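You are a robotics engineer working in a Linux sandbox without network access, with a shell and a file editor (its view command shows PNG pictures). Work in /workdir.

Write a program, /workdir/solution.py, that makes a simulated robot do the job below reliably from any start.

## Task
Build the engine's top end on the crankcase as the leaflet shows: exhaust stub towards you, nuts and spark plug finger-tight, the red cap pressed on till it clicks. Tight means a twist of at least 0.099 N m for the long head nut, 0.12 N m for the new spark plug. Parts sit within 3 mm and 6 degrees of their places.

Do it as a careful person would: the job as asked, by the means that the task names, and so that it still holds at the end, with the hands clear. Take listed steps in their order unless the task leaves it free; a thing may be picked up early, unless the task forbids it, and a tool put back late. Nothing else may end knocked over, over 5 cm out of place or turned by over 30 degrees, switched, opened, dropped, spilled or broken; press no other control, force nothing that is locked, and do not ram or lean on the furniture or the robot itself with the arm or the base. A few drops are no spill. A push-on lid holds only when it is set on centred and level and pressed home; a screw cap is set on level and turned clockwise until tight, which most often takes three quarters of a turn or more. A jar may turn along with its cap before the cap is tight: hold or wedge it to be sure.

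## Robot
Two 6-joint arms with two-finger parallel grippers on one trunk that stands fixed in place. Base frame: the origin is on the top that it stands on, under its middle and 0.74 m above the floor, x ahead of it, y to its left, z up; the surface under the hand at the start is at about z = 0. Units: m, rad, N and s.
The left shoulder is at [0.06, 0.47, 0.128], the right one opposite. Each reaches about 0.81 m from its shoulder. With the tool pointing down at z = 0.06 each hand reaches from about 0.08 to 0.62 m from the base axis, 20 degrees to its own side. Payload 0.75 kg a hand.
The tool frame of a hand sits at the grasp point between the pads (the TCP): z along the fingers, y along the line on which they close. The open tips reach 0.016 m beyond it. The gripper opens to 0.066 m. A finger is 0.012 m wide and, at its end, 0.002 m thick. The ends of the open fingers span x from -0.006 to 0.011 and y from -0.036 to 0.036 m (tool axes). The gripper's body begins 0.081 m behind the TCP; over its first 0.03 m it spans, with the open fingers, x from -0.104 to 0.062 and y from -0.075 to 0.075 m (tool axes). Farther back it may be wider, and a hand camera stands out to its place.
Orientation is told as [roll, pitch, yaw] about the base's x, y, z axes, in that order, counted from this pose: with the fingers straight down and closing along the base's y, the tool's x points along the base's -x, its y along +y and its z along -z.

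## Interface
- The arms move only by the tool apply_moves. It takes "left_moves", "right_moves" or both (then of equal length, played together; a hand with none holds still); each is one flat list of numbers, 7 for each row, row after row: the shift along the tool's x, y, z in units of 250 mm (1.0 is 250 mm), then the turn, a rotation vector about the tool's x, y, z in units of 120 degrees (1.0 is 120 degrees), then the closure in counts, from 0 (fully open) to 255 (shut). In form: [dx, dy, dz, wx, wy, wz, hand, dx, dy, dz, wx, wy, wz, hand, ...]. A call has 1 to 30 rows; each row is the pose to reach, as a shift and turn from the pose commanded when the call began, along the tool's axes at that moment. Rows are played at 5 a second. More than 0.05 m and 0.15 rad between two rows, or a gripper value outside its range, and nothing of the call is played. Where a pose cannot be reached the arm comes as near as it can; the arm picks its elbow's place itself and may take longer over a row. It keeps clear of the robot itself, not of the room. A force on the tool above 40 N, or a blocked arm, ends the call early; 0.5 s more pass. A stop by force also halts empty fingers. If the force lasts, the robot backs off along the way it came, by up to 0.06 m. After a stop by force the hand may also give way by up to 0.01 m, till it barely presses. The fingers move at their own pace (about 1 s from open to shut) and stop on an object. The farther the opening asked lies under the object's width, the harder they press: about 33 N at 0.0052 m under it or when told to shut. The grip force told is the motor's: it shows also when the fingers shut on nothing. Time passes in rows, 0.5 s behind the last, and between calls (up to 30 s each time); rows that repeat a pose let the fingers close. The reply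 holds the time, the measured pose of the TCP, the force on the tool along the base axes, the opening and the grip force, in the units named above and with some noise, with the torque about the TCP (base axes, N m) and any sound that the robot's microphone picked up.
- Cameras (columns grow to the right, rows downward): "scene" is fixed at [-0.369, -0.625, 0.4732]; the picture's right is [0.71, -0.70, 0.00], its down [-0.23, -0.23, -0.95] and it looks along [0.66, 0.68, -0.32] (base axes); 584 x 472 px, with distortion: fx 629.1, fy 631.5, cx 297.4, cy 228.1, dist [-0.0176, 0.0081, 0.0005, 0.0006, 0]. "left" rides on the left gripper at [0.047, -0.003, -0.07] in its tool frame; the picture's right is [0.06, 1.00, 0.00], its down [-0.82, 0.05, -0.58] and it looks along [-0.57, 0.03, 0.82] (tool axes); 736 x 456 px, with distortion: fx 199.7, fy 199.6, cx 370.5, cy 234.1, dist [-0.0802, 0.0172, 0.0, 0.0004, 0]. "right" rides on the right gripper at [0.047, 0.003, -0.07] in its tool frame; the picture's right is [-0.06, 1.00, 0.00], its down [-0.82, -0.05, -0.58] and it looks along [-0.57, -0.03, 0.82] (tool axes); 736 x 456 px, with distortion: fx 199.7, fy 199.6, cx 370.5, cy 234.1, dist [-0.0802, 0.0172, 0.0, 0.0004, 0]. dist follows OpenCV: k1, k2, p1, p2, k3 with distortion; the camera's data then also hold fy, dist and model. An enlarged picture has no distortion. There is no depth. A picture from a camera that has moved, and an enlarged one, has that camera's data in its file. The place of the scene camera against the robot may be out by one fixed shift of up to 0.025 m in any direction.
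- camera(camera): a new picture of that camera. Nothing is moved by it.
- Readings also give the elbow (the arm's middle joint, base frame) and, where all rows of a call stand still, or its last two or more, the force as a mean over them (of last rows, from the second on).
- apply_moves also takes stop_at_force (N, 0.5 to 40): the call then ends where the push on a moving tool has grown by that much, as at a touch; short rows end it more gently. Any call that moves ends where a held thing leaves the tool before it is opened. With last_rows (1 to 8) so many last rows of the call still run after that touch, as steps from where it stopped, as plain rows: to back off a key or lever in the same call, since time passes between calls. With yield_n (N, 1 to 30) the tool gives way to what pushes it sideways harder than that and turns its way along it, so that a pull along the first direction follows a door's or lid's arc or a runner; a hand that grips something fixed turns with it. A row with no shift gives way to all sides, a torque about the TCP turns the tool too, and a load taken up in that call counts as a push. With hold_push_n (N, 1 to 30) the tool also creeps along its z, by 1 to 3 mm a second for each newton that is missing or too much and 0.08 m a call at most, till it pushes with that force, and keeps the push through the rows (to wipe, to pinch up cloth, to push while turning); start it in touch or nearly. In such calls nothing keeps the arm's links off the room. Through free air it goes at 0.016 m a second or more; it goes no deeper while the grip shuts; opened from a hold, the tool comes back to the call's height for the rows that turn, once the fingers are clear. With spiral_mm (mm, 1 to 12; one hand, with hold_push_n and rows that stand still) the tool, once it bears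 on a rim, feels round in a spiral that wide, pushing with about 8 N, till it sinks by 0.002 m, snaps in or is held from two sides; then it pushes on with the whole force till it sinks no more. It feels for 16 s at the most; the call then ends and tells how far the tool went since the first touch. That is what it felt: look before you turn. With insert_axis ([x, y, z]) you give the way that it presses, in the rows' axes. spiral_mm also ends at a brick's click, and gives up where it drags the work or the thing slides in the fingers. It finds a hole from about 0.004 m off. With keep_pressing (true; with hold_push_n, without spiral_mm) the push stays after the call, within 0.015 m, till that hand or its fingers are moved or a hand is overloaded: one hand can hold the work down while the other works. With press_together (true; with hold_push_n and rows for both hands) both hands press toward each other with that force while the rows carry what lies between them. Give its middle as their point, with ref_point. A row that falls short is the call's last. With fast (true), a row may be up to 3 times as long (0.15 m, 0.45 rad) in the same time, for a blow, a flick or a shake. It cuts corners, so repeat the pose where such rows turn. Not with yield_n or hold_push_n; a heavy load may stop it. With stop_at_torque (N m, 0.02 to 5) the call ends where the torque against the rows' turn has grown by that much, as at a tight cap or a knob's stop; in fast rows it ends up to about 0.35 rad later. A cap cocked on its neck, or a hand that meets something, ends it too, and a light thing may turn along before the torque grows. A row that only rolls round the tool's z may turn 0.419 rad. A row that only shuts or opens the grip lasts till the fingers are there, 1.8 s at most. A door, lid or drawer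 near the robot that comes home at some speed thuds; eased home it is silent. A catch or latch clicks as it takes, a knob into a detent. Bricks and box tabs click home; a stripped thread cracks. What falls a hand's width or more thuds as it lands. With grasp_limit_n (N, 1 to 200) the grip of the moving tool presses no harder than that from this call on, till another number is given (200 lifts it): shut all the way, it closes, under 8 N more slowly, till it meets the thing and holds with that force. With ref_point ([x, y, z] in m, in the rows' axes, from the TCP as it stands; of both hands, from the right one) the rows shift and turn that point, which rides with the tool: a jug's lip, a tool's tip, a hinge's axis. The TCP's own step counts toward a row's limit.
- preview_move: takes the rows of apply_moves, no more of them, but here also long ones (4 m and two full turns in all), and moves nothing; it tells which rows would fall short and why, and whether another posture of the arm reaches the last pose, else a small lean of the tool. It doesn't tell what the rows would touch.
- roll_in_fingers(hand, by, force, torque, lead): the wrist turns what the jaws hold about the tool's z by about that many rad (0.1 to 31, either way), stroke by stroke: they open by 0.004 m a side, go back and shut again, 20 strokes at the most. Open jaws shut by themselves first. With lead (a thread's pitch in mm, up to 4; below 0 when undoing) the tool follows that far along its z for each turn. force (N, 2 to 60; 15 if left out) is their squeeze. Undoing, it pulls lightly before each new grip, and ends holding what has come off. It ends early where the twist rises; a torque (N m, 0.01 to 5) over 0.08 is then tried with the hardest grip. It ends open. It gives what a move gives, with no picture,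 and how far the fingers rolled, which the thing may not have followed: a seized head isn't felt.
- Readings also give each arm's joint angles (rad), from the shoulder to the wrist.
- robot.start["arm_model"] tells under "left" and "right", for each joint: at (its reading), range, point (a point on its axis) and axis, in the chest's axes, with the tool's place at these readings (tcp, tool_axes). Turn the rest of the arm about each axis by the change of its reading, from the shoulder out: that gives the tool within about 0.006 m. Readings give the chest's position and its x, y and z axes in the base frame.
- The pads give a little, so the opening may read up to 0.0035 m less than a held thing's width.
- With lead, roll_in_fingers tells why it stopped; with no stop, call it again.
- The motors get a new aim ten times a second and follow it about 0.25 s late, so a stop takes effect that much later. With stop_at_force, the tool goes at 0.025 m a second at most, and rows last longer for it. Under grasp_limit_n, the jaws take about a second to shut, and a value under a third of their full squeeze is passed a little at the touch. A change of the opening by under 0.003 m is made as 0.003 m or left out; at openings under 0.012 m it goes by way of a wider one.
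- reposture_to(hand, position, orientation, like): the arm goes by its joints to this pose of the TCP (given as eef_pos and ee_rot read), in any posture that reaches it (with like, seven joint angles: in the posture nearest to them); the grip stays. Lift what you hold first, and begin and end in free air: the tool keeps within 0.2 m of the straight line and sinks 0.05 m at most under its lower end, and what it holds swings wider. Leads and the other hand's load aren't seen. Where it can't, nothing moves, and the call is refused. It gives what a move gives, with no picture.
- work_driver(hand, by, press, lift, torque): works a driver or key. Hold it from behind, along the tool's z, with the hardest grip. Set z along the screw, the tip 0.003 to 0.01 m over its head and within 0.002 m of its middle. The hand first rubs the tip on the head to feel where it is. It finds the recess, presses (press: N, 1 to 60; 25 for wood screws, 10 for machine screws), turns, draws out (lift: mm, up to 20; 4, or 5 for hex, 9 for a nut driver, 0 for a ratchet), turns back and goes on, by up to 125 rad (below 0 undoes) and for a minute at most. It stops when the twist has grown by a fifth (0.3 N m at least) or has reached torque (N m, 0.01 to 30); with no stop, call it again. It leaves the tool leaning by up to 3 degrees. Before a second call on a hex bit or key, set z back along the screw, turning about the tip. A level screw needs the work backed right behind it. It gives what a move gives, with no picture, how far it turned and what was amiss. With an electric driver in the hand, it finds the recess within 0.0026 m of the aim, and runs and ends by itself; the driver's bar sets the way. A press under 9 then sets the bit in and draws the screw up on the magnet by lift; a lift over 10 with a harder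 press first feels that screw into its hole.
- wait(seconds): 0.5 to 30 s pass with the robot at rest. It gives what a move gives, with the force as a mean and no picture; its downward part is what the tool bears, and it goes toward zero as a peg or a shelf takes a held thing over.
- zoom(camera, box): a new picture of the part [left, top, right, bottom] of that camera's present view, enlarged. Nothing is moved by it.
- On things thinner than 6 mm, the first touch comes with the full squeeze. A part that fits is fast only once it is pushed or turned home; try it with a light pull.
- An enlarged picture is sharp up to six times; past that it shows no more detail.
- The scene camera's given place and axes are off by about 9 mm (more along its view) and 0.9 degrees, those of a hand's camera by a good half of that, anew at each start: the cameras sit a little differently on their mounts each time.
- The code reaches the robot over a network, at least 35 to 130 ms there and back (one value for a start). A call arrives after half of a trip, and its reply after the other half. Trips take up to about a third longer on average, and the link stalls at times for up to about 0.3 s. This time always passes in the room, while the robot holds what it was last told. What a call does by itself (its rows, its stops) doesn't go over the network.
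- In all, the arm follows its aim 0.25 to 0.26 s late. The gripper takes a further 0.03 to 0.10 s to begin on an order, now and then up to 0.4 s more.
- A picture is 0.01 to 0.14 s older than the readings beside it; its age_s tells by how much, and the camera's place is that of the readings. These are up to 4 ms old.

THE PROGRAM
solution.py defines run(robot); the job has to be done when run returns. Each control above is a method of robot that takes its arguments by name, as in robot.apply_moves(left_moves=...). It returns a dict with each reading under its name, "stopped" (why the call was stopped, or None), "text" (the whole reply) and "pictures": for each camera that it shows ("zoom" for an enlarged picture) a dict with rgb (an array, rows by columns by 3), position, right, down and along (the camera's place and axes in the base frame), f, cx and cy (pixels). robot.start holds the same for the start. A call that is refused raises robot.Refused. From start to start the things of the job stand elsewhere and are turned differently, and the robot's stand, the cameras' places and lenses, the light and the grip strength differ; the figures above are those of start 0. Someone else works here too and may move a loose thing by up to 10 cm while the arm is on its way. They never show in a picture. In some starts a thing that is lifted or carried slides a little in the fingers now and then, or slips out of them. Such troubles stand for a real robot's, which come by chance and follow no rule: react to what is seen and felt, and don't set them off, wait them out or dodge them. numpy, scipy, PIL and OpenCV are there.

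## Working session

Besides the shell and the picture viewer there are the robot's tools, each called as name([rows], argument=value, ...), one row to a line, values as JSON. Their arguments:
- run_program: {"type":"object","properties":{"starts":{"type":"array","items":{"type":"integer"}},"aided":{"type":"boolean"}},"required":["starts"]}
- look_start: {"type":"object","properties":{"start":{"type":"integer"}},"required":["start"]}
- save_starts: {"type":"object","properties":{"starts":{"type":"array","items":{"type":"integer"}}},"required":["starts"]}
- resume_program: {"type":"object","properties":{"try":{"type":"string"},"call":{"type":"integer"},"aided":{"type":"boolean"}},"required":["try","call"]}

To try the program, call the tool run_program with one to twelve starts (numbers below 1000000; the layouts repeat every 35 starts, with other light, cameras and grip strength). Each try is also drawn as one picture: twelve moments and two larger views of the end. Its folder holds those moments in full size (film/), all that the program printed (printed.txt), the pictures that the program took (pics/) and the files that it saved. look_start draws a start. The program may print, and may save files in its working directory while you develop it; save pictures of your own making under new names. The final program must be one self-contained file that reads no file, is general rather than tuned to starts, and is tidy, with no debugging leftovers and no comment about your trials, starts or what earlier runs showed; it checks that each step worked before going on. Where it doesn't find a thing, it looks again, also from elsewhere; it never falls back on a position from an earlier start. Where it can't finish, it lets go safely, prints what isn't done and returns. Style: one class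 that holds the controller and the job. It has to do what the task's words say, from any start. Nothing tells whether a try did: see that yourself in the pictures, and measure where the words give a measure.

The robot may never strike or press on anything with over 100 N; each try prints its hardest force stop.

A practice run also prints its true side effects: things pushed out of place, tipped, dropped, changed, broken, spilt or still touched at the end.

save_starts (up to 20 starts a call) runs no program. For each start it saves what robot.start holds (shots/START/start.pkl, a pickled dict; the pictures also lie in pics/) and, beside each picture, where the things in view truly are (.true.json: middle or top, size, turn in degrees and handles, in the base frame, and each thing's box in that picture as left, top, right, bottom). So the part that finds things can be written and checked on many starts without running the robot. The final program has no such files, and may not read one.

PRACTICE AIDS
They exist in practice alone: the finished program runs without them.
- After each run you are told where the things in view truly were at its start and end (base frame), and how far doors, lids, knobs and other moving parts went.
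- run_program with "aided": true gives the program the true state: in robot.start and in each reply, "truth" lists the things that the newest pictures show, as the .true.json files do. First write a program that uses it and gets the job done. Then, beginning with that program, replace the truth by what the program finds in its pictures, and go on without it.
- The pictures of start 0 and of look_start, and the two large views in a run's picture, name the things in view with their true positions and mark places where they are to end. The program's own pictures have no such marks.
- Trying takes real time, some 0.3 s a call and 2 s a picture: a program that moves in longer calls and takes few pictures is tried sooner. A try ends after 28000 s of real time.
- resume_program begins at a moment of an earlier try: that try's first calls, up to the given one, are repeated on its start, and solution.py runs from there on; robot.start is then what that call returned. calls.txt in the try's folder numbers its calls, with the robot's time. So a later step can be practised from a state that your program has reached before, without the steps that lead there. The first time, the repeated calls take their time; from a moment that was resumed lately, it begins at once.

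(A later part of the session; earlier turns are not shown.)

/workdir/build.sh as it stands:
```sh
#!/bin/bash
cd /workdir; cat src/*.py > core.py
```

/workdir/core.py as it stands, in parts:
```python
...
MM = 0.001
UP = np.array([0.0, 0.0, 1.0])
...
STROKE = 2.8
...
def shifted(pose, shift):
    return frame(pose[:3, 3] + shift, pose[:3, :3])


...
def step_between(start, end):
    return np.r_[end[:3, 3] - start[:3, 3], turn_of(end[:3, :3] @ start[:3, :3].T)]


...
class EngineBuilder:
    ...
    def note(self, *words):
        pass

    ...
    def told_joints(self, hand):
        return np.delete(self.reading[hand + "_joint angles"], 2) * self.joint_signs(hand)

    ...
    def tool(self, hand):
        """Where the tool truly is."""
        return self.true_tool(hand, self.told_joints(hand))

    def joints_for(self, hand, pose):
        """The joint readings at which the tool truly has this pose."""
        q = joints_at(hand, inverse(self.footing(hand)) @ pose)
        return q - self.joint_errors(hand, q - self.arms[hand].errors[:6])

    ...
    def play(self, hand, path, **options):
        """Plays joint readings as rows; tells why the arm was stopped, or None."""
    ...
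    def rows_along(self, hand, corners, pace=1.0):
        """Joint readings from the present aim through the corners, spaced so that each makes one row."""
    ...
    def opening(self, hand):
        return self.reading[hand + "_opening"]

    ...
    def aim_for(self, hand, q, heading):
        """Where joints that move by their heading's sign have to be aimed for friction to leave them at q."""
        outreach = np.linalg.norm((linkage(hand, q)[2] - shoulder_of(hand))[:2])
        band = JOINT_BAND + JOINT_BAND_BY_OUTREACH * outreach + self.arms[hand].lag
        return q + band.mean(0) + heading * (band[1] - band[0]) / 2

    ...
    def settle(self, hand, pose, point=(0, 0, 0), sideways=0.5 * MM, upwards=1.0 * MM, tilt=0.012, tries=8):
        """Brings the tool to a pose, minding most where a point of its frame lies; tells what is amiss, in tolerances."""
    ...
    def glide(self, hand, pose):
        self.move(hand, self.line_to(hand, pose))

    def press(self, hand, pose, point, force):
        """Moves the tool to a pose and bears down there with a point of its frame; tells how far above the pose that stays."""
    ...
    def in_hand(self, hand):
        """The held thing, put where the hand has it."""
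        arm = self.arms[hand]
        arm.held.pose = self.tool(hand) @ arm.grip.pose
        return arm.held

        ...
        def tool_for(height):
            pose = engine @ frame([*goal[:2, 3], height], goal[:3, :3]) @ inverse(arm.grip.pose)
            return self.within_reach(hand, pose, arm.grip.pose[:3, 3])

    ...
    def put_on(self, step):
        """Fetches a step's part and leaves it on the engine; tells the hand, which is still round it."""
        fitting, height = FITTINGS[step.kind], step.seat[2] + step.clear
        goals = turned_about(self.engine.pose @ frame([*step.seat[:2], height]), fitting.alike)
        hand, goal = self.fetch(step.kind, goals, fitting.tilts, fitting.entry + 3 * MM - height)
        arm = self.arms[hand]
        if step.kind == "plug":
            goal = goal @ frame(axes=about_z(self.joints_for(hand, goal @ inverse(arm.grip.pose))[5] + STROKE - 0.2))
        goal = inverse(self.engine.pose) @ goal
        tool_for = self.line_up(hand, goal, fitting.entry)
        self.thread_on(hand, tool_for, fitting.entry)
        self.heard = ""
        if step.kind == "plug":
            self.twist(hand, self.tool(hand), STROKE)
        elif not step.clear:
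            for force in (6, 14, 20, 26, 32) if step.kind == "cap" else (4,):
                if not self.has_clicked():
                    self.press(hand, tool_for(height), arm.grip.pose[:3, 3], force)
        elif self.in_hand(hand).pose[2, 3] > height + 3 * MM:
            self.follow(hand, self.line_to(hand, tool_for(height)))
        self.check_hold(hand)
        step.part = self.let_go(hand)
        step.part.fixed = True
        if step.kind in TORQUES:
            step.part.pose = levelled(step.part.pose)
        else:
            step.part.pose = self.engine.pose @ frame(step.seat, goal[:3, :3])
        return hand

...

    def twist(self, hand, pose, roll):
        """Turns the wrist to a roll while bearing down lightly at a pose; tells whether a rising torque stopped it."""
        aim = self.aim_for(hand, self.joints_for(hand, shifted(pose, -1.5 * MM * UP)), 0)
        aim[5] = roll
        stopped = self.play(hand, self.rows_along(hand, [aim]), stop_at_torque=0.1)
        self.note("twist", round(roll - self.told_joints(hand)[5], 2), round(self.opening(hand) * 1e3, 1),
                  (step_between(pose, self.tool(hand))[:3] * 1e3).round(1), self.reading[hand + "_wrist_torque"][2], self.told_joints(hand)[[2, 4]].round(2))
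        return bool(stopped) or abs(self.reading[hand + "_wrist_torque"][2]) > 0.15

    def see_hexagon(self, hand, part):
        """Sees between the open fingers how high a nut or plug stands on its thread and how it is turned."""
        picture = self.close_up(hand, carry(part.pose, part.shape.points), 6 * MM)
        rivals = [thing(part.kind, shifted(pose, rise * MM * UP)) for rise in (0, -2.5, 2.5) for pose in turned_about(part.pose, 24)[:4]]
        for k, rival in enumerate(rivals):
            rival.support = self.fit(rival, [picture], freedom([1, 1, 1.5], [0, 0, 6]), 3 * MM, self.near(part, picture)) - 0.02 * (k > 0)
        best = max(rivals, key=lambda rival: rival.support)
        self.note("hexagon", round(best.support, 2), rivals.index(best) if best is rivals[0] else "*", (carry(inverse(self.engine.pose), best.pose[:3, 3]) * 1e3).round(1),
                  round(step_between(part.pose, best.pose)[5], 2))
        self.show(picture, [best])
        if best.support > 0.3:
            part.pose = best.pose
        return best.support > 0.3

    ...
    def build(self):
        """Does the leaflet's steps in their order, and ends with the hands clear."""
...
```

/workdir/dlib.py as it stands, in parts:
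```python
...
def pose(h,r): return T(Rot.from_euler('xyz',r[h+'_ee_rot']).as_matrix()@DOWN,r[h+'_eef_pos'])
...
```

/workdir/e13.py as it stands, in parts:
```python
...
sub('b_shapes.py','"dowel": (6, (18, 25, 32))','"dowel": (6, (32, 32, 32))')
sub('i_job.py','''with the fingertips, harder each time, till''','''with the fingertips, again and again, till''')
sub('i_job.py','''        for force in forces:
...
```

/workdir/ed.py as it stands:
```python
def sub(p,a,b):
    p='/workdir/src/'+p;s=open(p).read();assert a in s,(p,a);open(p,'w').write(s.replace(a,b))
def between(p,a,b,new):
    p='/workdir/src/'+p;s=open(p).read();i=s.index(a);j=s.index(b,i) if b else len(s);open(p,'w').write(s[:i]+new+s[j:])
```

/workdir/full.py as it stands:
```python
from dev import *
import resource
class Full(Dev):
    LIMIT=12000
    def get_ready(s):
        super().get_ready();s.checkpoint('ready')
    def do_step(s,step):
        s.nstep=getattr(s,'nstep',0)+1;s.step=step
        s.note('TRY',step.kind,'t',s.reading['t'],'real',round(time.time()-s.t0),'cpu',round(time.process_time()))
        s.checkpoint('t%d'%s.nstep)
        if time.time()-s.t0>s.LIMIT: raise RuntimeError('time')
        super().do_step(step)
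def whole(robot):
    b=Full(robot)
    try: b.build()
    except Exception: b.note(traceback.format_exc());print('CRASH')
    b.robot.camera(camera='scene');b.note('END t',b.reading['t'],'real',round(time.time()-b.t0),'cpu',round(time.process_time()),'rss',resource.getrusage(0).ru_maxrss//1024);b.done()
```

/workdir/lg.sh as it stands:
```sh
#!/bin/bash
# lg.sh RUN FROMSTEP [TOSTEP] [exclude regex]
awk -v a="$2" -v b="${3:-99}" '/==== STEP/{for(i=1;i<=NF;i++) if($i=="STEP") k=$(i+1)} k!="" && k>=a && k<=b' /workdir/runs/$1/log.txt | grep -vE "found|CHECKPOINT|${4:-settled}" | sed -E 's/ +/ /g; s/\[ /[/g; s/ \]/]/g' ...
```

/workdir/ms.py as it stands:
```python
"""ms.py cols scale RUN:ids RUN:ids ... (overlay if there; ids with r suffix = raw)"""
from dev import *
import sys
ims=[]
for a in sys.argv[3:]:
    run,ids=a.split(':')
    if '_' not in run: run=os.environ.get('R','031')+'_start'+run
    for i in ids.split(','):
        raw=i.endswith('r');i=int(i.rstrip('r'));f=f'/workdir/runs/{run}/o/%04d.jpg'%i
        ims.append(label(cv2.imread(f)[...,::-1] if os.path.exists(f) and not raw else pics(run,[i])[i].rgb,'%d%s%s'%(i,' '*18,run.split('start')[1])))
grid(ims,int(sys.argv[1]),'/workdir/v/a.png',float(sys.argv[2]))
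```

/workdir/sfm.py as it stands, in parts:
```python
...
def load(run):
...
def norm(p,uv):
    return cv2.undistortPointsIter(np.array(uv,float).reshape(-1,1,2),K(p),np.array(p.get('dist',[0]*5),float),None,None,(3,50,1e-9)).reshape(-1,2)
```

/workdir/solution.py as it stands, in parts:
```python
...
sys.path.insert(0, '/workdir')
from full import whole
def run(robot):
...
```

```bash
cd /workdir && python - <<'E'
import pickle,numpy as np
C=pickle.load(open('runs/035_start181/calls.pkl','rb'))
for c in C:
    if 1328<=c['n']<=1358:
        r=c['reply'];T=[(t['name'][:14],t['centre'],t.get('tilt'),t.get('yaw')) for t in r.get('truth',[]) if 'plug' in t['name'] and 'cap' not in t['name']]
        print(c['n'],c['name'][:6],r.get('t'),r.get('right_opening'),r.get('right_eef_pos'),r.get('right_joint angles',[0])[-1],r.get('right_wrist_torque'),r.get('heard'),T, (r.get('stopped') or '')[:50])
E
R=035 python ms.py 3 0.6 181:300,301,302,303,305,307; for s in 177 180 184 186 187 189 192 193; do W=150 ./lg.sh 035_start$s 16 16 | grep -E "twist|hexagon|lowered" | head -7 | sed -E 's/^\[[0-9]+ p[0-9]+\] //; s/ \[[0-9. ]+\]$//' | tr '\n' '|' | cut -c1-330; echo; done
```

```text
1328 zoom None None None 0 None None [] 
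1329 repost 2054.1 0.0198 [0.3, -0.039, 0.2137] -2.601 [-0.23, 0.25, -0.01] None [] 
1330 repost 2054.9 0.0198 [0.3, -0.0389, 0.2147] -2.594 [-0.31, 0.07, -0.02] None [] 
1331 repost 2055.8 0.0198 [0.3006, -0.0384, 0.2086] -2.599 [-0.26, 0.05, -0.04] None [] 
1332 apply_ 2062.5 0.0198 [0.3004, -0.0383, 0.2102] 1.55 [-0.01, 0.12, 0.03] None [] 
1333 apply_ 2064.8 0.0198 [0.3007, -0.0385, 0.21] 2.796 [0.04, 0.1, 0.02] None [] 
1334 repost 2065.6 0.0198 [0.3005, -0.0385, 0.2101] 2.8 [0.25, -0.24, 0.0] None [] 
1335 apply_ 2066.6 0.0296 [0.3009, -0.0386, 0.2101] 2.8 [-0.23, 0.21, 0.01] None [] 
1336 zoom None None None 0 None None [] 
1337 repost 2071.9 0.0296 [0.3034, -0.0364, 0.1992] -2.69 [0.03, -0.14, -0.05] None [] 
1338 repost 2072.7 0.0296 [0.3021, -0.0386, 0.2027] -2.691 [0.34, -0.09, 0.03] None [] 
1339 repost 2073.5 0.0296 [0.3015, -0.0372, 0.2039] -2.688 [-0.29, 0.07, 0.0] None [] 
1340 apply_ 2074.5 0.0198 [0.3024, -0.0374, 0.204] -2.691 [-0.22, 0.01, -0.05] None [] 
1341 apply_ 2082.3 0.0198 [0.302, -0.0383, 0.2079] 1.419 [-0.23, 0.21, 0.01] None [] 
1342 apply_ 2084.8 0.0198 [0.3012, -0.0387, 0.2078] 2.791 [-0.16, 0.04, 0.0] None [] 
1343 repost 2085.8 0.0198 [0.3015, -0.0386, 0.2089] 2.793 [0.35, -0.05, 0.04] None [] 
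1344 apply_ 2086.7 0.0308 [0.3005, -0.0389, 0.2101] 2.793 [0.26, -0.18, -0.02] thud [] 
1345 zoom None None None 0 None None [] 
1346 repost 2091.8 0.0308 [0.3014, -0.0375, 0.2086] -2.445 [0.26, -0.15, -0.01] None [] 
1347 repost 2092.6 0.0308 [0.3015, -0.0377, 0.2072] -2.445 [-0.31, 0.11, -0.04] None [] 
1348 repost 2093.4 0.0308 [0.3015, -0.0377, 0.2032] -2.445 [-0.29, 0.12, 0.01] None [] 
1349 apply_ 2094.6 0.0 [0.3016, -0.0379, 0.2005] -2.445 [-0.31, 0.11, -0.04] None [] 
1350 apply_ 2101.2 0.0 [0.3014, -0.0375, 0.2051] 1.689 [0.14, 0.05, 0.07] None [] 
1351 apply_ 2103.3 0.0 [0.3009, -0.038, 0.2059] 2.791 [0.12, 0.02, 0.08] None [] 
1352 repost 2104.1 0.0 [0.302, -0.0376, 0.2054] 2.794 [0.18, -0.01, 0.0] None [] 
1353 apply_ 2105.3 0.0312 [0.3019, -0.0377, 0.2057] 2.787 [0.24, -0.24, -0.07] None [] 
1354 zoom None None None 0 None None [] 
1355 apply_ 2108.2 0.0312 [0.3025, -0.0384, 0.2716] 2.787 [-0.32, 0.05, -0.02] None [] 
1356 zoom None None None 0 None None [] 
1357 zoom None None None 0 None None [] 
1358 apply_ 2110.0 0.0661 [0.3027, -0.0377, 0.2743] 2.787 [-0.02, 0.01, 0.03] None [] 
lowered [-0.7 -0.6 4.8] [15.0, 26.0, 10.2]|lowered [1.1 -0.7 5.1] [8.2, 14.8, 7.6]|twist 0.01 19.6 [-1.3 1.9 -2.1] 0.05|hexagon 0.6 0 [-0.5 -0.2 163.] -0.03|twist 0.01 19.6 [-0.3 0.7 -0.1] 0.06|hexagon 0.59 * [-0.4 -0.2 162.] 0.5|twist 0.01 22.6 [-0.5 1. -0.2] 0.11|

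lowered [0.5 0.4 0.4] [6.5, 11.0, 7.5]|twist 0.01 19.9 [-0.1 0.2 -2.5] 0.06|hexagon 0.63 0 [-0.2 -0.9 163.3] -0.05|twist 0.01 19.9 [-0.5 0.2 -1.2] 0.1|hexagon 0.61 0 [-0.4 -1.3 162.1] -0.0|twist 0.01 19.9 [-0.1 0.2 0.] 0.03|hexagon 0.59 * [-0.2 -0.9 161.1] 0.47|

lowered [0.3 0.3 3.2] [10.6, 17.8, 10.7]|lowered [0.8 -0.2 3.1] [14.4, 26.5, 5.0]|twist 0.01 22.7 [0.6 0.2 3.4] 0.04|hexagon 0.54 * [0.1 0.3 165.3] 0.52|twist 0.01 19.8 [-0.5 -0.1 -1.1] 0.04|hexagon 0.55 0 [0.2 0.1 165.1] -0.01|twist 0.01 19.8 [-0.3 0.6 -2.4] 0.04|

lowered [1.4 -0.3 1.3] [5.4, 10.6, 5.7]|twist 0.01 19.9 [-1.5 1.1 -3.1] 0.07|hexagon 0.58 0 [0.1 0.9 165.2] -0.05|twist 0.01 19.9 [-0.4 0.3 -1.7] -0.01|hexagon 0.61 0 [0.1 0.3 163.6] 0.11|twist 0.01 19.9 [-0.2 0.4 -0.8] 0.02|hexagon 0.62 0 [0.3 0.3 162.9] 0.07|

lowered [-0.2 0.1 3.1] [4.1, 12.7, 6.9]|lowered [0. 0.6 2.3] [9.6, 19.5, 13.5]|twist 0.01 19.9 [-0.1 -0.3 -1.1] 0.0|hexagon 0.65 0 [0.2 -0.9 162.9] -0.03|twist 0.0 19.9 [0. -0.1 1.] 0.04|hexagon 0.62 0 [0.6 -1.3 161.7] -0.05|twist 0.01 19.9 [-0.4 0.4 0.2] 0.04|

lowered [0.1 -0.4 5.9] [8.9, -23.6, 17.3]|lowered [-0.4 -0.5 9.9] [9.3, -22.1, 19.0]|lowered [0.5 -2.3 -0.] [10.3, -22.6, -0.8]|twist 0.01 19.7 [2.2 0.4 -1.] 0.09|hexagon 0.6 0 [0.2 -0.4 163.6] 0.08|twist 0.01 19.7 [0.1 -0.4 -1.3] 0.05|hexagon 0.61 0 [-0.8 -0. 161.7] -0.06|

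lowered [0.7 -0.1 0.8] [8.4, 14.7, 6.4]|twist 0.01 19.8 [0.5 -1.1 -2.8] 0.07|hexagon 0.56 0 [-0.1 -1.8 163.5] -0.0|twist 0.01 19.8 [-0.2 1.2 -2.] 0.1|hexagon 0.54 * [-0. -1.2 162.4] 0.47|twist 0.01 22.5 [-0.6 1.1 -0.3] 0.1|hexagon 0.56 * [-0.2 -0.6 162.] 0.68|

lowered [-0.4 -0. -1.1] [7.1, -12.6, 6.9]|twist 0.01 19.8 [0.1 -0.1 -0.9] 0.04|hexagon 0.59 0 [-0.3 -0.9 165.] 0.11|twist 0.01 19.8 [0.1 -0.1 -1.] -0.01|hexagon 0.6 0 [-1.3 -0.8 162.6] -0.0|twist 0.01 19.8 [0.5 0.8 -0.1] 0.04|hexagon 0.56 0 [-1.4 -0.3 161.6] 0.01|
```

View /workdir/v/a.png

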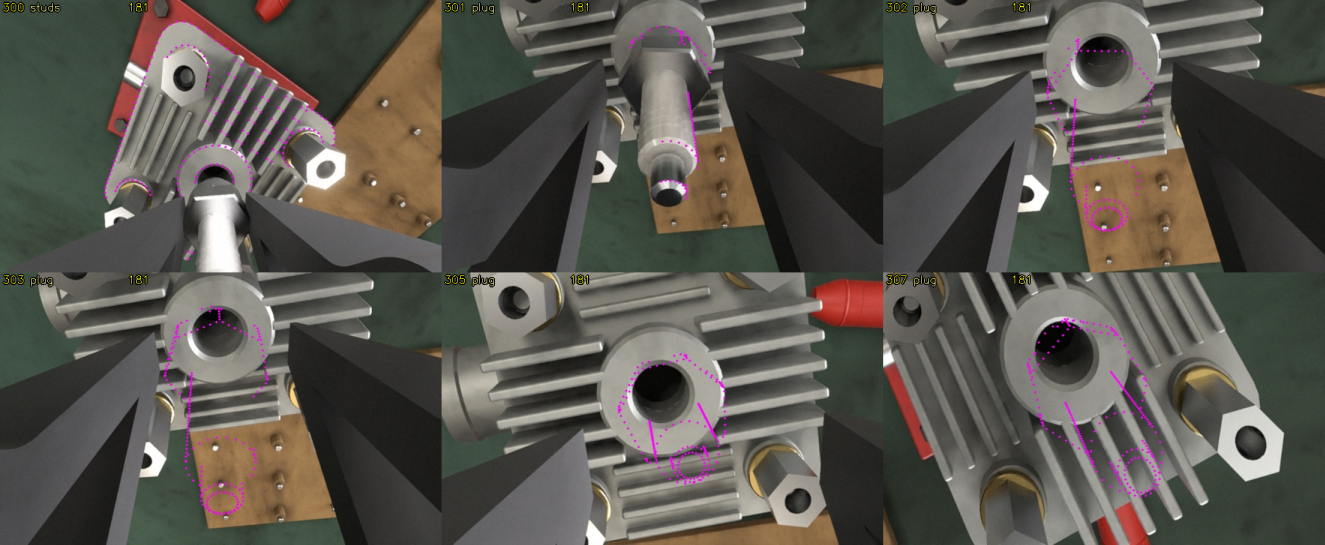

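```bash
cd /workdir && cat > /tmp/e.py <<'E'
from ed import *
between('i_job.py','    def twist(','    def see_hexagon','''    def twist(self, hand, pose, roll):
        """Turns the wrist to a roll while bearing down lightly at a pose; tells whether a rising torque stopped it."""
        aim = self.aim_for(hand, self.joints_for(hand, shifted(pose, -3.5 * MM * UP)), 0)
        aim[5] = roll
        stopped = self.play(hand, self.rows_along(hand, [aim]), stop_at_torque=0.1)
        self.note("twist", round(roll - self.told_joints(hand)[5], 2), round(self.opening(hand) * 1e3, 1),
                  (step_between(pose, self.tool(hand))[:3] * 1e3).round(1), self.reading[hand + "_wrist_torque"][2], self.told_joints(hand)[[2, 4]].round(2))
        resisting, risen = bool(stopped) or abs(self.reading[hand + "_wrist_torque"][2]) > 0.15, (self.tool(hand) - pose)[2, 3]
        if risen > 1 * MM:
            self.press(hand, shifted(self.tool(hand), -risen * UP), [0, 0, 0], 3)
        return resisting

''')
sub('i_job.py','''        if step.kind == "plug":
            self.twist(hand, self.tool(hand), STROKE)
''','''        if step.kind == "plug":
            self.press(hand, tool_for(fitting.entry - 6 * MM), arm.grip.pose[:3, 3], 2)
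            self.twist(hand, self.tool(hand), STROKE)
''')
E
PYTHONPATH=. python /tmp/e.py && ./build.sh && cp core.py backup/core_before036.py && cat > exp.py <<'E'
"""dev experiment: gaskets released off-centre on purpose, head pushed hard in the grip"""
from full import *
import re
class Exp(Full):
    def let_go(s,hand):
        arm=s.arms[hand];S=int(re.findall(r'start(\d+)',os.getcwd())[-1]);rng=np.random.default_rng(S+len(arm.held.kind)+s.robot.n)
        done=s.__dict__.setdefault('tried',set());p=s.in_hand(hand).pose;kind=arm.held.kind
        if np.linalg.norm((p-s.engine.pose)[:2,3])<.01 and kind not in done:
            done.add(kind);a=rng.uniform(0,6.3);d=np.array([np.cos(a),np.sin(a),0])
            if kind=='head gasket':
                goal=shifted(s.tool(hand),d*1.5*MM+(.1485-p[2,3])*UP);s.glide(hand,goal);s.settle(hand,goal,arm.grip.pose[:3,3]);s.note('EXP offset',d.round(2))
            if kind=='base gasket':
                goal=shifted(s.tool(hand),d*1.6*MM);s.settle(hand,goal,arm.grip.pose[:3,3]);s.note('EXP offset',d.round(2))
            if kind=='head' and S%3==0:
                s.press(hand,s.tool(hand),arm.grip.pose[:3,3],28);s.note('EXP pushed')
        return super().let_go(hand)
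    def unwedge(s,hand):
        s.note('unwedge?',s.opening(hand));super().unwedge(hand);s.note('unwedged',s.opening(hand))
def whole(robot):
    b=Exp(robot)
    try: b.build()
    except Exception: b.note(traceback.format_exc());print('CRASH')
    b.robot.camera(camera='scene');b.note('END t',b.reading['t'],'real',round(time.time()-b.t0),'cpu',round(time.process_time()),'rss',resource.getrusage(0).ru_maxrss//1024);b.done()
E
cat solution.py; sed -i 's/from full import whole/from exp import whole/' solution.py; cat solution.py; python -c "import exp"; df -h /workdir | tail -1
```

```text
import sys
sys.path.insert(0, '/workdir')
from full import whole
def run(robot):
    whole(robot)
import sys
sys.path.insert(0, '/workdir')
from exp import whole
def run(robot):
    whole(robot)
/dev/vda        252G  7.4G   74G  10% /
```

run_program(starts=[235,236,225,234,238,241,218,239,214,232], aided=true)

```text
start 235: the program ran to its end; ended at 2355 s after 1431 calls; force stops 1, the hardest at 40 N; side effects: none; picture: runs/036_start235/film.png
truly, at the start (base frame, m): grey base gasket middle [0.276, 0.421, 0.016], turned -110.0 degrees; copper head gasket middle [0.392, 0.422, 0.016], turned -117.0 degrees; black cylinder barrel middle [0.386, 0.226, 0.035], turned 35.0 degrees; finned cylinder head middle [0.206, 0.296, 0.015], turned -88.0 degrees; hollow dowel middle [0.433, 0.087, 0.007], turned 137.0 degrees; thick washer middle [0.258, -0.012, 0.021], turned -90.0 degrees; hollow dowel middle [0.131, 0.009, 0.007], turned -150.0 degrees; thick washer middle [0.258, -0.056, 0.021], turned -90.0 degrees; hollow dowel middle [0.371, 0.076, 0.007], turned 85.0 degrees; thick washer middle [0.258, -0.1, 0.021], turned -90.0 degrees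; hollow dowel middle [0.122, 0.067, 0.007], turned -108.0 degrees; thick washer middle [0.258, -0.144, 0.021], turned -90.0 degrees; long head nut middle [0.438, -0.057, 0.007], turned -73.0 degrees; long head nut middle [0.197, -0.214, 0.007], turned -62.0 degrees; long head nut middle [0.447, -0.121, 0.007], turned -165.0 degrees; long head nut middle [0.096, -0.086, 0.007], turned -129.0 degrees
truly, at the end (base frame, m): grey base gasket middle [0.245, 0.12, 0.069], turned 90.0 degrees; copper head gasket middle [0.245, 0.12, 0.14], turned 90.0 degrees; black cylinder barrel middle [0.23, 0.12, 0.104], turned -90.0 degrees; finned cylinder head middle [0.245, 0.12, 0.156], turned -90.0 degrees; hollow dowel middle [0.217, 0.148, 0.139], turned -157.0 degrees; thick washer middle [0.273, 0.091, 0.16], turned -116.0 degrees; thick washer middle [0.217, 0.092, 0.16], turned 156.0 degrees; thick washer middle [0.273, 0.148, 0.16], turned -116.0 degrees; long head nut middle [0.273, 0.092, 0.174], turned 141.0 degrees; long head nut middle [0.273, 0.148, 0.174], turned 157.0 degrees; long head nut middle [0.217, 0.148, 0.174], turned 145.0 degrees; long head nut middle [0.217, 0.092, 0.174], turned -141.0 degrees; new spark plug middle [0.245, 0.12, 0.193], turned -109.0 degrees; red plug cap middle [0.245, 0.12, 0.223], turned 170.0 degrees; flange nut middle [0.245, -0.52, 0.093], turned -90.0 degrees; blue shoe spring middle [0.247, -0.493, 0.059], turned 175.0 degrees

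start 236: the program ran to its end; ended at 2476 s after 1538 calls; force stops 7, the hardest at 45 N; side effects: none; picture: runs/036_start236/film.png
truly, at the start (base frame, m): grey base gasket middle [0.289, 0.526, 0.016], turned -57.0 degrees; copper head gasket middle [0.406, 0.529, 0.016], turned -85.0 degrees; black cylinder barrel middle [0.419, 0.343, 0.035], turned 139.0 degrees; finned cylinder head middle [0.193, 0.341, 0.015], turned 58.0 degrees; hollow dowel middle [0.222, 0.184, 0.005], turned -90.0 degrees; thick washer middle [0.308, 0.038, 0.021], turned -90.0 degrees; hollow dowel middle [0.186, -0.036, 0.007], turned -133.0 degrees; thick washer middle [0.308, -0.006, 0.021], turned -90.0 degrees; thick washer middle [0.308, -0.05, 0.021], turned -90.0 degrees; hollow dowel middle [0.191, 0.107, 0.007], turned -64.0 degrees; thick washer middle [0.308, -0.094, 0.021], turned -90.0 degrees; long head nut middle [0.354, -0.124, 0.011], turned -90.0 degrees; long head nut middle [0.484, -0.026, 0.007], turned 109.0 degrees; long head nut middle [0.272, -0.188, 0.007], turned 157.0 degrees; long head nut middle [0.097, -0.073, 0.007], turned -58.0 degrees; new spark plug middle [0.404, 0.091, 0.01], turned -103.0 degrees
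truly, at the end (base frame, m): grey base gasket middle [0.295, 0.169, 0.069], turned 0.0 degrees; copper head gasket middle [0.295, 0.169, 0.14], turned 90.0 degrees; black cylinder barrel middle [0.28, 0.17, 0.104], turned -90.0 degrees; finned cylinder head middle [0.296, 0.17, 0.156], turned 90.0 degrees; thick washer middle [0.323, 0.141, 0.16], turned -61.0 degrees; thick washer middle [0.267, 0.142, 0.16], turned -67.0 degrees; hollow dowel middle [0.267, 0.198, 0.068], turned 168.0 degrees; long head nut middle [0.267, 0.198, 0.174], turned -137.0 degrees; long head nut middle [0.267, 0.142, 0.174], turned -51.0 degrees; long head nut middle [0.323, 0.142, 0.174], turned 44.0 degrees; long head nut middle [0.323, 0.198, 0.174], turned -147.0 degrees; new spark plug middle [0.296, 0.17, 0.193], turned 167.0 degrees; red plug cap middle [0.296, 0.17, 0.223], turned 171.0 degrees; flange nut middle [0.295, -0.47, 0.093], turned -90.0 degrees; clutch bell middle [0.295, -0.47, 0.061], turned -90.0 degrees; burnt shoe middle [0.276, -0.468, 0.049], turned 90.0 degrees

start 225: the program ran to its end; ended at 2903 s after 1872 calls; force stops 8, the hardest at 49 N; side effects: none; picture: runs/036_start225/film.png
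truly, at the start (base frame, m): grey base gasket middle [0.319, 0.328, 0.016], turned -65.0 degrees; copper head gasket middle [0.435, 0.294, 0.016], turned -107.0 degrees; black cylinder barrel middle [0.408, 0.145, 0.035], turned -70.0 degrees; finned cylinder head middle [0.283, 0.184, 0.015], turned -89.0 degrees; hollow dowel middle [0.304, 0.106, 0.007], turned -60.0 degrees; thick washer middle [0.229, -0.221, 0.021], turned -89.0 degrees; hollow dowel middle [0.309, -0.227, 0.016], turned -116.0 degrees; thick washer middle [0.229, -0.265, 0.021], turned -89.0 degrees; thick washer middle [0.23, -0.309, 0.021], turned -89.0 degrees; hollow dowel middle [0.088, -0.031, 0.007], turned -162.0 degrees; thick washer middle [0.231, -0.353, 0.021], turned -89.0 degrees; long head nut middle [0.198, -0.086, 0.007], turned -139.0 degrees; long head nut middle [0.262, 0.032, 0.015], turned -145.0 degrees; long head nut middle [0.486, -0.177, 0.007], turned -36.0 degrees; long head nut middle [0.259, -0.27, 0.016], turned 130.0 degrees; new spark plug middle [0.397, -0.211, 0.01], turned -19.0 degrees
truly, at the end (base frame, m): grey base gasket middle [0.294, -0.03, 0.069], turned -180.0 degrees; copper head gasket middle [0.296, -0.03, 0.14], turned -90.0 degrees; black cylinder barrel middle [0.28, -0.03, 0.104], turned -90.0 degrees; finned cylinder head middle [0.295, -0.03, 0.156], turned -90.0 degrees; thick washer middle [0.267, -0.058, 0.16], turned -113.0 degrees; hollow dowel middle [0.323, -0.058, 0.139], turned 15.0 degrees; thick washer middle [0.323, -0.058, 0.16], turned -21.0 degrees; thick washer middle [0.323, -0.002, 0.16], turned 165.0 degrees; long head nut middle [0.323, -0.002, 0.174], turned -22.0 degrees; long head nut middle [0.267, -0.058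, 0.174], turned -98.0 degrees; long head nut middle [0.267, -0.002, 0.174], turned -51.0 degrees; long head nut middle [0.323, -0.058, 0.174], turned -78.0 degrees; new spark plug middle [0.295, -0.03, 0.193], turned -84.0 degrees; red plug cap middle [0.295, -0.03, 0.223], turned -154.0 degrees; new shoe middle [0.255, -0.482, 0.014], turned -90.0 degrees; flange nut middle [0.295, -0.67, 0.093], turned -90.0 degrees

start 234: the program ran to its end; ended at 2391 s after 1493 calls; force stops 1, the hardest at 40 N; side effects: none; picture: runs/036_start234/film.png
truly, at the start (base frame, m): grey base gasket middle [0.203, 0.204, 0.016], turned -114.0 degrees; copper head gasket middle [0.431, 0.244, 0.016], turned -75.0 degrees; black cylinder barrel middle [0.432, -0.006, 0.035], turned 155.0 degrees; finned cylinder head middle [0.123, 0.018, 0.015], turned -94.0 degrees; hollow dowel middle [0.33, 0.045, 0.015], turned -109.0 degrees; thick washer middle [0.308, -0.162, 0.021], turned -90.0 degrees; hollow dowel middle [0.159, -0.056, 0.007], turned 151.0 degrees; thick washer middle [0.308, -0.206, 0.021], turned -90.0 degrees; hollow dowel middle [0.338, -0.116, 0.007], turned 106.0 degrees; thick washer middle [0.308, -0.25, 0.021], turned -90.0 degrees; hollow dowel middle [0.234, -0.134, 0.005], turned 15.0 degrees; thick washer middle [0.308, -0.294, 0.021], turned -90.0 degrees; long head nut middle [0.288, 0.063, 0.007], turned 103.0 degrees; long head nut middle [0.195, -0.153, 0.007], turned 56.0 degrees; long head nut middle [0.474, -0.195, 0.007], turned -70.0 degrees; long head nut middle [0.387, -0.382, 0.007], turned 25.0 degrees
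truly, at the end (base frame, m): grey base gasket middle [0.295, -0.03, 0.069], turned -180.0 degrees; copper head gasket middle [0.295, -0.029, 0.14], turned -90.0 degrees; black cylinder barrel middle [0.28, -0.03, 0.104], turned -90.0 degrees; finned cylinder head middle [0.295, -0.03, 0.156], turned 90.0 degrees; thick washer middle [0.323, -0.002, 0.16], turned -159.0 degrees; thick washer middle [0.323, -0.058, 0.16], turned -1.0 degrees; long head nut middle [0.267, -0.058, 0.174], turned 80.0 degrees; long head nut middle [0.323, -0.002, 0.174], turned -113.0 degrees; long head nut middle [0.323, -0.058, 0.174], turned -38.0 degrees; long head nut middle [0.267, -0.002, 0.174], turned -93.0 degrees; new spark plug middle [0.295, -0.03, 0.193], turned 95.0 degrees; red plug cap middle [0.295, -0.03, 0.223], turned -159.0 degrees; new shoe middle [0.255, -0.482, 0.014], turned -90.0 degrees; flange nut middle [0.295, -0.67, 0.093], turned -90.0 degrees; blue shoe spring middle [0.298, -0.643, 0.059], turned 175.0 degrees; new shoe middle [0.36, -0.482, 0.014], turned -90.0 degrees

start 238: the program ran to its end; ended at 2260 s after 1462 calls; force stops 4, the hardest at 40 N; side effects: none; picture: runs/036_start238/film.png
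truly, at the start (base frame, m): grey base gasket middle [0.197, 0.337, 0.016], turned -89.0 degrees; copper head gasket middle [0.378, 0.338, 0.016], turned -94.0 degrees; black cylinder barrel middle [0.386, 0.119, 0.035], turned 29.0 degrees; finned cylinder head middle [0.247, 0.202, 0.015], turned 73.0 degrees; hollow dowel middle [0.377, -0.188, 0.016], turned 10.0 degrees; thick washer middle [0.258, -0.112, 0.021], turned -90.0 degrees; hollow dowel middle [0.097, -0.228, 0.007], turned 47.0 degrees; thick washer middle [0.258, -0.156, 0.021], turned -90.0 degrees; hollow dowel middle [0.474, -0.232, 0.007], turned 65.0 degrees; thick washer middle [0.258, -0.2, 0.021], turned -90.0 degrees; thick washer middle [0.258, -0.244, 0.021], turned -90.0 degrees; long head nut middle [0.159, 0.014, 0.007], turned 175.0 degrees; long head nut middle [0.428, -0.126, 0.007], turned 152.0 degrees; long head nut middle [0.344, 0.016, 0.007], turned 167.0 degrees; long head nut middle [0.358, -0.25, 0.016], turned -46.0 degrees; new spark plug middle [0.382, -0.055, 0.01], turned -56.0 degrees
truly, at the end (base frame, m): grey base gasket middle [0.246, 0.02, 0.069], turned 0.0 degrees; copper head gasket middle [0.245, 0.02, 0.14], turned -1.0 degrees; black cylinder barrel middle [0.23, 0.02, 0.104], turned -90.0 degrees; finned cylinder head middle [0.244, 0.02, 0.156], turned -90.0 degrees; thick washer middle [0.217, 0.048, 0.16], turned -158.0 degrees; thick washer middle [0.217, -0.008, 0.16], turned 65.0 degrees; thick washer middle [0.273, 0.048, 0.16], turned -45.0 degrees; thick washer middle [0.273, -0.008, 0.16], turned -90.0 degrees; long head nut middle [0.217, 0.048, 0.174], turned -68.0 degrees; long head nut middle [0.273, -0.008, 0.174], turned -71.0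 degrees; long head nut middle [0.217, -0.008, 0.174], turned 39.0 degrees; long head nut middle [0.273, 0.048, 0.174], turned 156.0 degrees; new spark plug middle [0.244, 0.02, 0.193], turned -30.0 degrees; red plug cap middle [0.244, 0.02, 0.223], turned -125.0 degrees; flange nut middle [0.245, -0.62, 0.093], turned -90.0 degrees; blue shoe spring middle [0.247, -0.593, 0.059], turned 175.0 degrees

start 241: the program ran to its end; ended at 2200 s after 1460 calls; force stops 3, the hardest at 40 N; side effects: none; picture: runs/036_start241/film.png
truly, at the start (base frame, m): grey base gasket middle [0.153, 0.296, 0.016], turned -60.0 degrees; copper head gasket middle [0.411, 0.297, 0.016], turned -88.0 degrees; black cylinder barrel middle [0.174, 0.162, 0.035], turned 0.0 degrees; finned cylinder head middle [0.424, 0.079, 0.015], turned 33.0 degrees; hollow dowel middle [0.241, -0.103, 0.015], turned 109.0 degrees; thick washer middle [0.325, -0.167, 0.021], turned -89.0 degrees; hollow dowel middle [0.14, -0.05, 0.007], turned 5.0 degrees; thick washer middle [0.326, -0.211, 0.021], turned -89.0 degrees; hollow dowel middle [0.466, -0.346, 0.007], turned -128.0 degrees; thick washer middle [0.327, -0.255, 0.021], turned -89.0 degrees; hollow dowel middle [0.473, -0.049, 0.007], turned 171.0 degrees; thick washer middle [0.328, -0.299, 0.021], turned -89.0 degrees; long head nut middle [0.201, -0.025, 0.007], turned 124.0 degrees; long head nut middle [0.277, -0.237, 0.016], turned 176.0 degrees; long head nut middle [0.409, -0.038, 0.007], turned 55.0 degrees; long head nut middle [0.107, -0.269, 0.007], turned 102.0 degrees
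truly, at the end (base frame, m): grey base gasket middle [0.295, -0.03, 0.069], turned 179.0 degrees; copper head gasket middle [0.294, -0.03, 0.14], turned 0.0 degrees; black cylinder barrel middle [0.28, -0.03, 0.104], turned -90.0 degrees; finned cylinder head middle [0.295, -0.03, 0.156], turned 90.0 degrees; thick washer middle [0.267, -0.058, 0.16], turned -18.0 degrees; thick washer middle [0.323, -0.058, 0.16], turned 22.0 degrees; hollow dowel middle [0.267, -0.002, 0.068], turned 100.0 degrees; thick washer middle [0.323, -0.002, 0.16], turned 1.0 degrees; long head nut middle [0.323, -0.058, 0.174], turned 46.0 degrees; long head nut middle [0.267, -0.002, 0.174], turned -6.0 degrees; long head nut middle [0.323, -0.002, 0.174], turned -25.0 degrees; long head nut middle [0.267, -0.058, 0.174], turned 37.0 degrees; new spark plug middle [0.295, -0.03, 0.193], turned 136.0 degrees; red plug cap middle [0.295, -0.03, 0.223], turned -136.0 degrees; new shoe middle [0.255, -0.482, 0.014], turned -90.0 degrees; flange nut middle [0.295, -0.67, 0.093], turned -90.0 degrees

start 218: the program ran to its end; ended at 2335 s after 1464 calls; force stops 0; side effects: none; picture: runs/036_start218/film.png
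truly, at the start (base frame, m): grey base gasket middle [0.146, 0.329, 0.016], turned -105.0 degrees; copper head gasket middle [0.366, 0.357, 0.016], turned -73.0 degrees; black cylinder barrel middle [0.331, 0.209, 0.035], turned -7.0 degrees; finned cylinder head middle [0.053, 0.193, 0.015], turned 77.0 degrees; hollow dowel middle [0.414, -0.154, 0.007], turned -172.0 degrees; thick washer middle [0.258, -0.112, 0.021], turned -90.0 degrees; hollow dowel middle [0.448, -0.191, 0.007], turned 126.0 degrees; thick washer middle [0.258, -0.156, 0.021], turned -90.0 degrees; hollow dowel middle [0.511, -0.178, 0.007], turned -116.0 degrees; thick washer middle [0.258, -0.2, 0.021], turned -90.0 degrees; hollow dowel middle [0.143, -0.236, 0.007], turned -151.0 degrees; thick washer middle [0.258, -0.244, 0.021], turned -90.0 degrees; long head nut middle [0.343, 0.036, 0.007], turned -97.0 degrees; long head nut middle [0.31, -0.31, 0.007], turned 65.0 degrees; long head nut middle [0.4, -0.24, 0.011], turned 0.0 degrees; long head nut middle [0.396, -0.029, 0.007], turned -115.0 degrees
truly, at the end (base frame, m): grey base gasket middle [0.245, 0.02, 0.069], turned -1.0 degrees; copper head gasket middle [0.244, 0.019, 0.14], turned 0.0 degrees; black cylinder barrel middle [0.23, 0.02, 0.104], turned -90.0 degrees; finned cylinder head middle [0.244, 0.021, 0.156], turned -90.0 degrees; hollow dowel middle [0.217, 0.048, 0.139], turned -77.0 degrees; thick washer middle [0.273, -0.008, 0.16], turned -23.0 degrees; hollow dowel middle [0.273, -0.008, 0.139], turned 114.0 degrees; thick washer middle [0.217, 0.048, 0.16], turned -92.0 degrees; hollow dowel middle [0.273, -0.008, 0.068], turned -105.0 degrees; thick washer middle [0.273, 0.048, 0.16], turned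 21.0 degrees; thick washer middle [0.217, -0.008, 0.16], turned -136.0 degrees; long head nut middle [0.217, -0.008, 0.174], turned 67.0 degrees; long head nut middle [0.273, -0.008, 0.174], turned -105.0 degrees; long head nut middle [0.217, 0.048, 0.174], turned -125.0 degrees; long head nut middle [0.273, 0.048, 0.174], turned -70.0 degrees; new spark plug middle [0.244, 0.021, 0.193], turned -38.0 degrees

start 239: the program ran to its end; ended at 2358 s after 1526 calls; force stops 0; side effects: none; picture: runs/036_start239/film.png
truly, at the start (base frame, m): grey base gasket middle [0.206, 0.263, 0.016], turned -119.0 degrees; copper head gasket middle [0.326, 0.267, 0.016], turned -80.0 degrees; black cylinder barrel middle [0.533, 0.415, 0.035], turned -156.0 degrees; finned cylinder head middle [0.104, 0.047, 0.015], turned -92.0 degrees; hollow dowel middle [0.207, -0.122, 0.007], turned -133.0 degrees; thick washer middle [0.308, -0.062, 0.021], turned -90.0 degrees; hollow dowel middle [0.447, 0.172, 0.007], turned -175.0 degrees; thick washer middle [0.308, -0.106, 0.021], turned -90.0 degrees; hollow dowel middle [0.346, -0.116, 0.016], turned 53.0 degrees; thick washer middle [0.308, -0.15, 0.021], turned -90.0 degrees; hollow dowel middle [0.15, -0.18, 0.007], turned 155.0 degrees; thick washer middle [0.308, -0.194, 0.021], turned -90.0 degrees; long head nut middle [0.45, -0.17, 0.011], turned 4.0 degrees; long head nut middle [0.388, 0.049, 0.007], turned 134.0 degrees; long head nut middle [0.444, 0.044, 0.007], turned 98.0 degrees; long head nut middle [0.198, 0.0, 0.007], turned -75.0 degrees
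truly, at the end (base frame, m): grey base gasket middle [0.295, 0.07, 0.069], turned 90.0 degrees; copper head gasket middle [0.296, 0.07, 0.14], turned 90.0 degrees; black cylinder barrel middle [0.28, 0.07, 0.105], turned -90.0 degrees; finned cylinder head middle [0.295, 0.07, 0.156], turned -90.0 degrees; thick washer middle [0.323, 0.098, 0.16], turned -111.0 degrees; hollow dowel middle [0.267, 0.098, 0.068], turned -81.0 degrees; thick washer middle [0.267, 0.098, 0.16], turned -111.0 degrees; thick washer middle [0.323, 0.042, 0.16], turned 21.0 degrees; long head nut middle [0.267, 0.042, 0.174], turned -115.0 degrees; long head nut middle [0.323, 0.042, 0.174], turned 71.0 degrees; long head nut middle [0.267, 0.098, 0.174], turned -140.0 degrees; long head nut middle [0.323, 0.098, 0.174], turned -116.0 degrees; new spark plug middle [0.295, 0.07, 0.193], turned 80.0 degrees; red plug cap middle [0.295, 0.07, 0.223], turned -98.0 degrees; flange nut middle [0.295, -0.57, 0.093], turned -90.0 degrees; clutch bell middle [0.295, -0.57, 0.061], turned -90.0 degrees

start 214: the program ran to its end; ended at 2523 s after 1631 calls; force stops 3, the hardest at 40 N; side effects: none; picture: runs/036_start214/film.png
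truly, at the start (base frame, m): grey base gasket middle [0.289, 0.362, 0.016], turned -89.0 degrees; copper head gasket middle [0.491, 0.389, 0.016], turned -74.0 degrees; black cylinder barrel middle [0.409, 0.26, 0.035], turned -82.0 degrees; finned cylinder head middle [0.25, 0.259, 0.015], turned -91.0 degrees; hollow dowel middle [0.241, -0.268, 0.007], turned -139.0 degrees; thick washer middle [0.251, -0.054, 0.021], turned -89.0 degrees; thick washer middle [0.251, -0.098, 0.021], turned -89.0 degrees; hollow dowel middle [0.408, -0.013, 0.007], turned -172.0 degrees; thick washer middle [0.252, -0.142, 0.021], turned -89.0 degrees; hollow dowel middle [0.441, -0.101, 0.007], turned -12.0 degrees; thick washer middle [0.253, -0.186, 0.021], turned -89.0 degrees; long head nut middle [0.119, 0.036, 0.007], turned -25.0 degrees; long head nut middle [0.435, 0.13, 0.007], turned 53.0 degrees; long head nut middle [0.35, -0.247, 0.007], turned -35.0 degrees; long head nut middle [0.184, 0.064, 0.007], turned 147.0 degrees; new spark plug middle [0.473, 0.056, 0.01], turned -26.0 degrees
truly, at the end (base frame, m): grey base gasket middle [0.295, 0.07, 0.069], turned 0.0 degrees; copper head gasket middle [0.294, 0.069, 0.14], turned 0.0 degrees; black cylinder barrel middle [0.28, 0.07, 0.104], turned -90.0 degrees; finned cylinder head middle [0.295, 0.069, 0.156], turned -90.0 degrees; thick washer middle [0.267, 0.042, 0.16], turned -23.0 degrees; hollow dowel middle [0.267, 0.098, 0.068], turned 59.0 degrees; thick washer middle [0.323, 0.042, 0.16], turned -114.0 degrees; hollow dowel middle [0.267, 0.098, 0.139], turned -161.0 degrees; hollow dowel middle [0.323, 0.042, 0.068], turned 63.0 degrees; long head nut middle [0.267, 0.098, 0.174], turned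 145.0 degrees; long head nut middle [0.323, 0.042, 0.174], turned -30.0 degrees; long head nut middle [0.267, 0.042, 0.174], turned 26.0 degrees; long head nut middle [0.323, 0.098, 0.174], turned -125.0 degrees; new spark plug middle [0.295, 0.069, 0.193], turned 150.0 degrees; red plug cap middle [0.295, 0.069, 0.223], turned 54.0 degrees; flange nut middle [0.295, -0.57, 0.093], turned -90.0 degrees

start 232: the program ran to its end; ended at 2375 s after 1461 calls; force stops 3, the hardest at 40 N; side effects: none; picture: runs/036_start232/film.png
truly, at the start (base frame, m): grey base gasket middle [0.131, 0.273, 0.016], turned -78.0 degrees; copper head gasket middle [0.377, 0.328, 0.016], turned -70.0 degrees; black cylinder barrel middle [0.375, 0.056, 0.035], turned 78.0 degrees; finned cylinder head middle [0.277, 0.195, 0.015], turned 6.0 degrees; hollow dowel middle [0.187, 0.138, 0.007], turned 136.0 degrees; thick washer middle [0.258, -0.112, 0.021], turned -90.0 degrees; hollow dowel middle [0.028, -0.213, 0.007], turned 64.0 degrees; thick washer middle [0.258, -0.156, 0.021], turned -90.0 degrees; hollow dowel middle [0.347, -0.019, 0.007], turned 41.0 degrees; thick washer middle [0.258, -0.2, 0.021], turned -90.0 degrees; hollow dowel middle [0.442, -0.027, 0.007], turned 167.0 degrees; thick washer middle [0.258, -0.244, 0.021], turned -90.0 degrees; long head nut middle [0.068, 0.05, 0.007], turned 57.0 degrees; long head nut middle [0.406, -0.059, 0.007], turned 176.0 degrees; long head nut middle [0.287, -0.333, 0.007], turned -161.0 degrees; long head nut middle [0.155, 0.049, 0.007], turned -107.0 degrees
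truly, at the end (base frame, m): grey base gasket middle [0.245, 0.02, 0.069], turned 0.0 degrees; copper head gasket middle [0.245, 0.02, 0.14], turned -91.0 degrees; black cylinder barrel middle [0.23, 0.02, 0.104], turned -90.0 degrees; finned cylinder head middle [0.245, 0.02, 0.156], turned 89.0 degrees; hollow dowel middle [0.273, -0.008, 0.139], turned 98.0 degrees; thick washer middle [0.217, 0.048, 0.16], turned -24.0 degrees; thick washer middle [0.273, 0.048, 0.16], turned -1.0 degrees; hollow dowel middle [0.217, 0.048, 0.068], turned 142.0 degrees; long head nut middle [0.273, -0.008, 0.174], turned 132.0 degrees; long head nut middle [0.217, -0.008, 0.174], turned 77.0 degrees; long head nut middle [0.217, 0.048, 0.174], turned -16.0 degrees; long head nut middle [0.273, 0.048, 0.174], turned -31.0 degrees; new spark plug middle [0.245, 0.02, 0.193], turned -38.0 degrees; red plug cap middle [0.245, 0.02, 0.223], turned -76.0 degrees; flange nut middle [0.245, -0.62, 0.093], turned -90.0 degrees; blue shoe spring middle [0.248, -0.593, 0.059], turned 175.0 degrees
```

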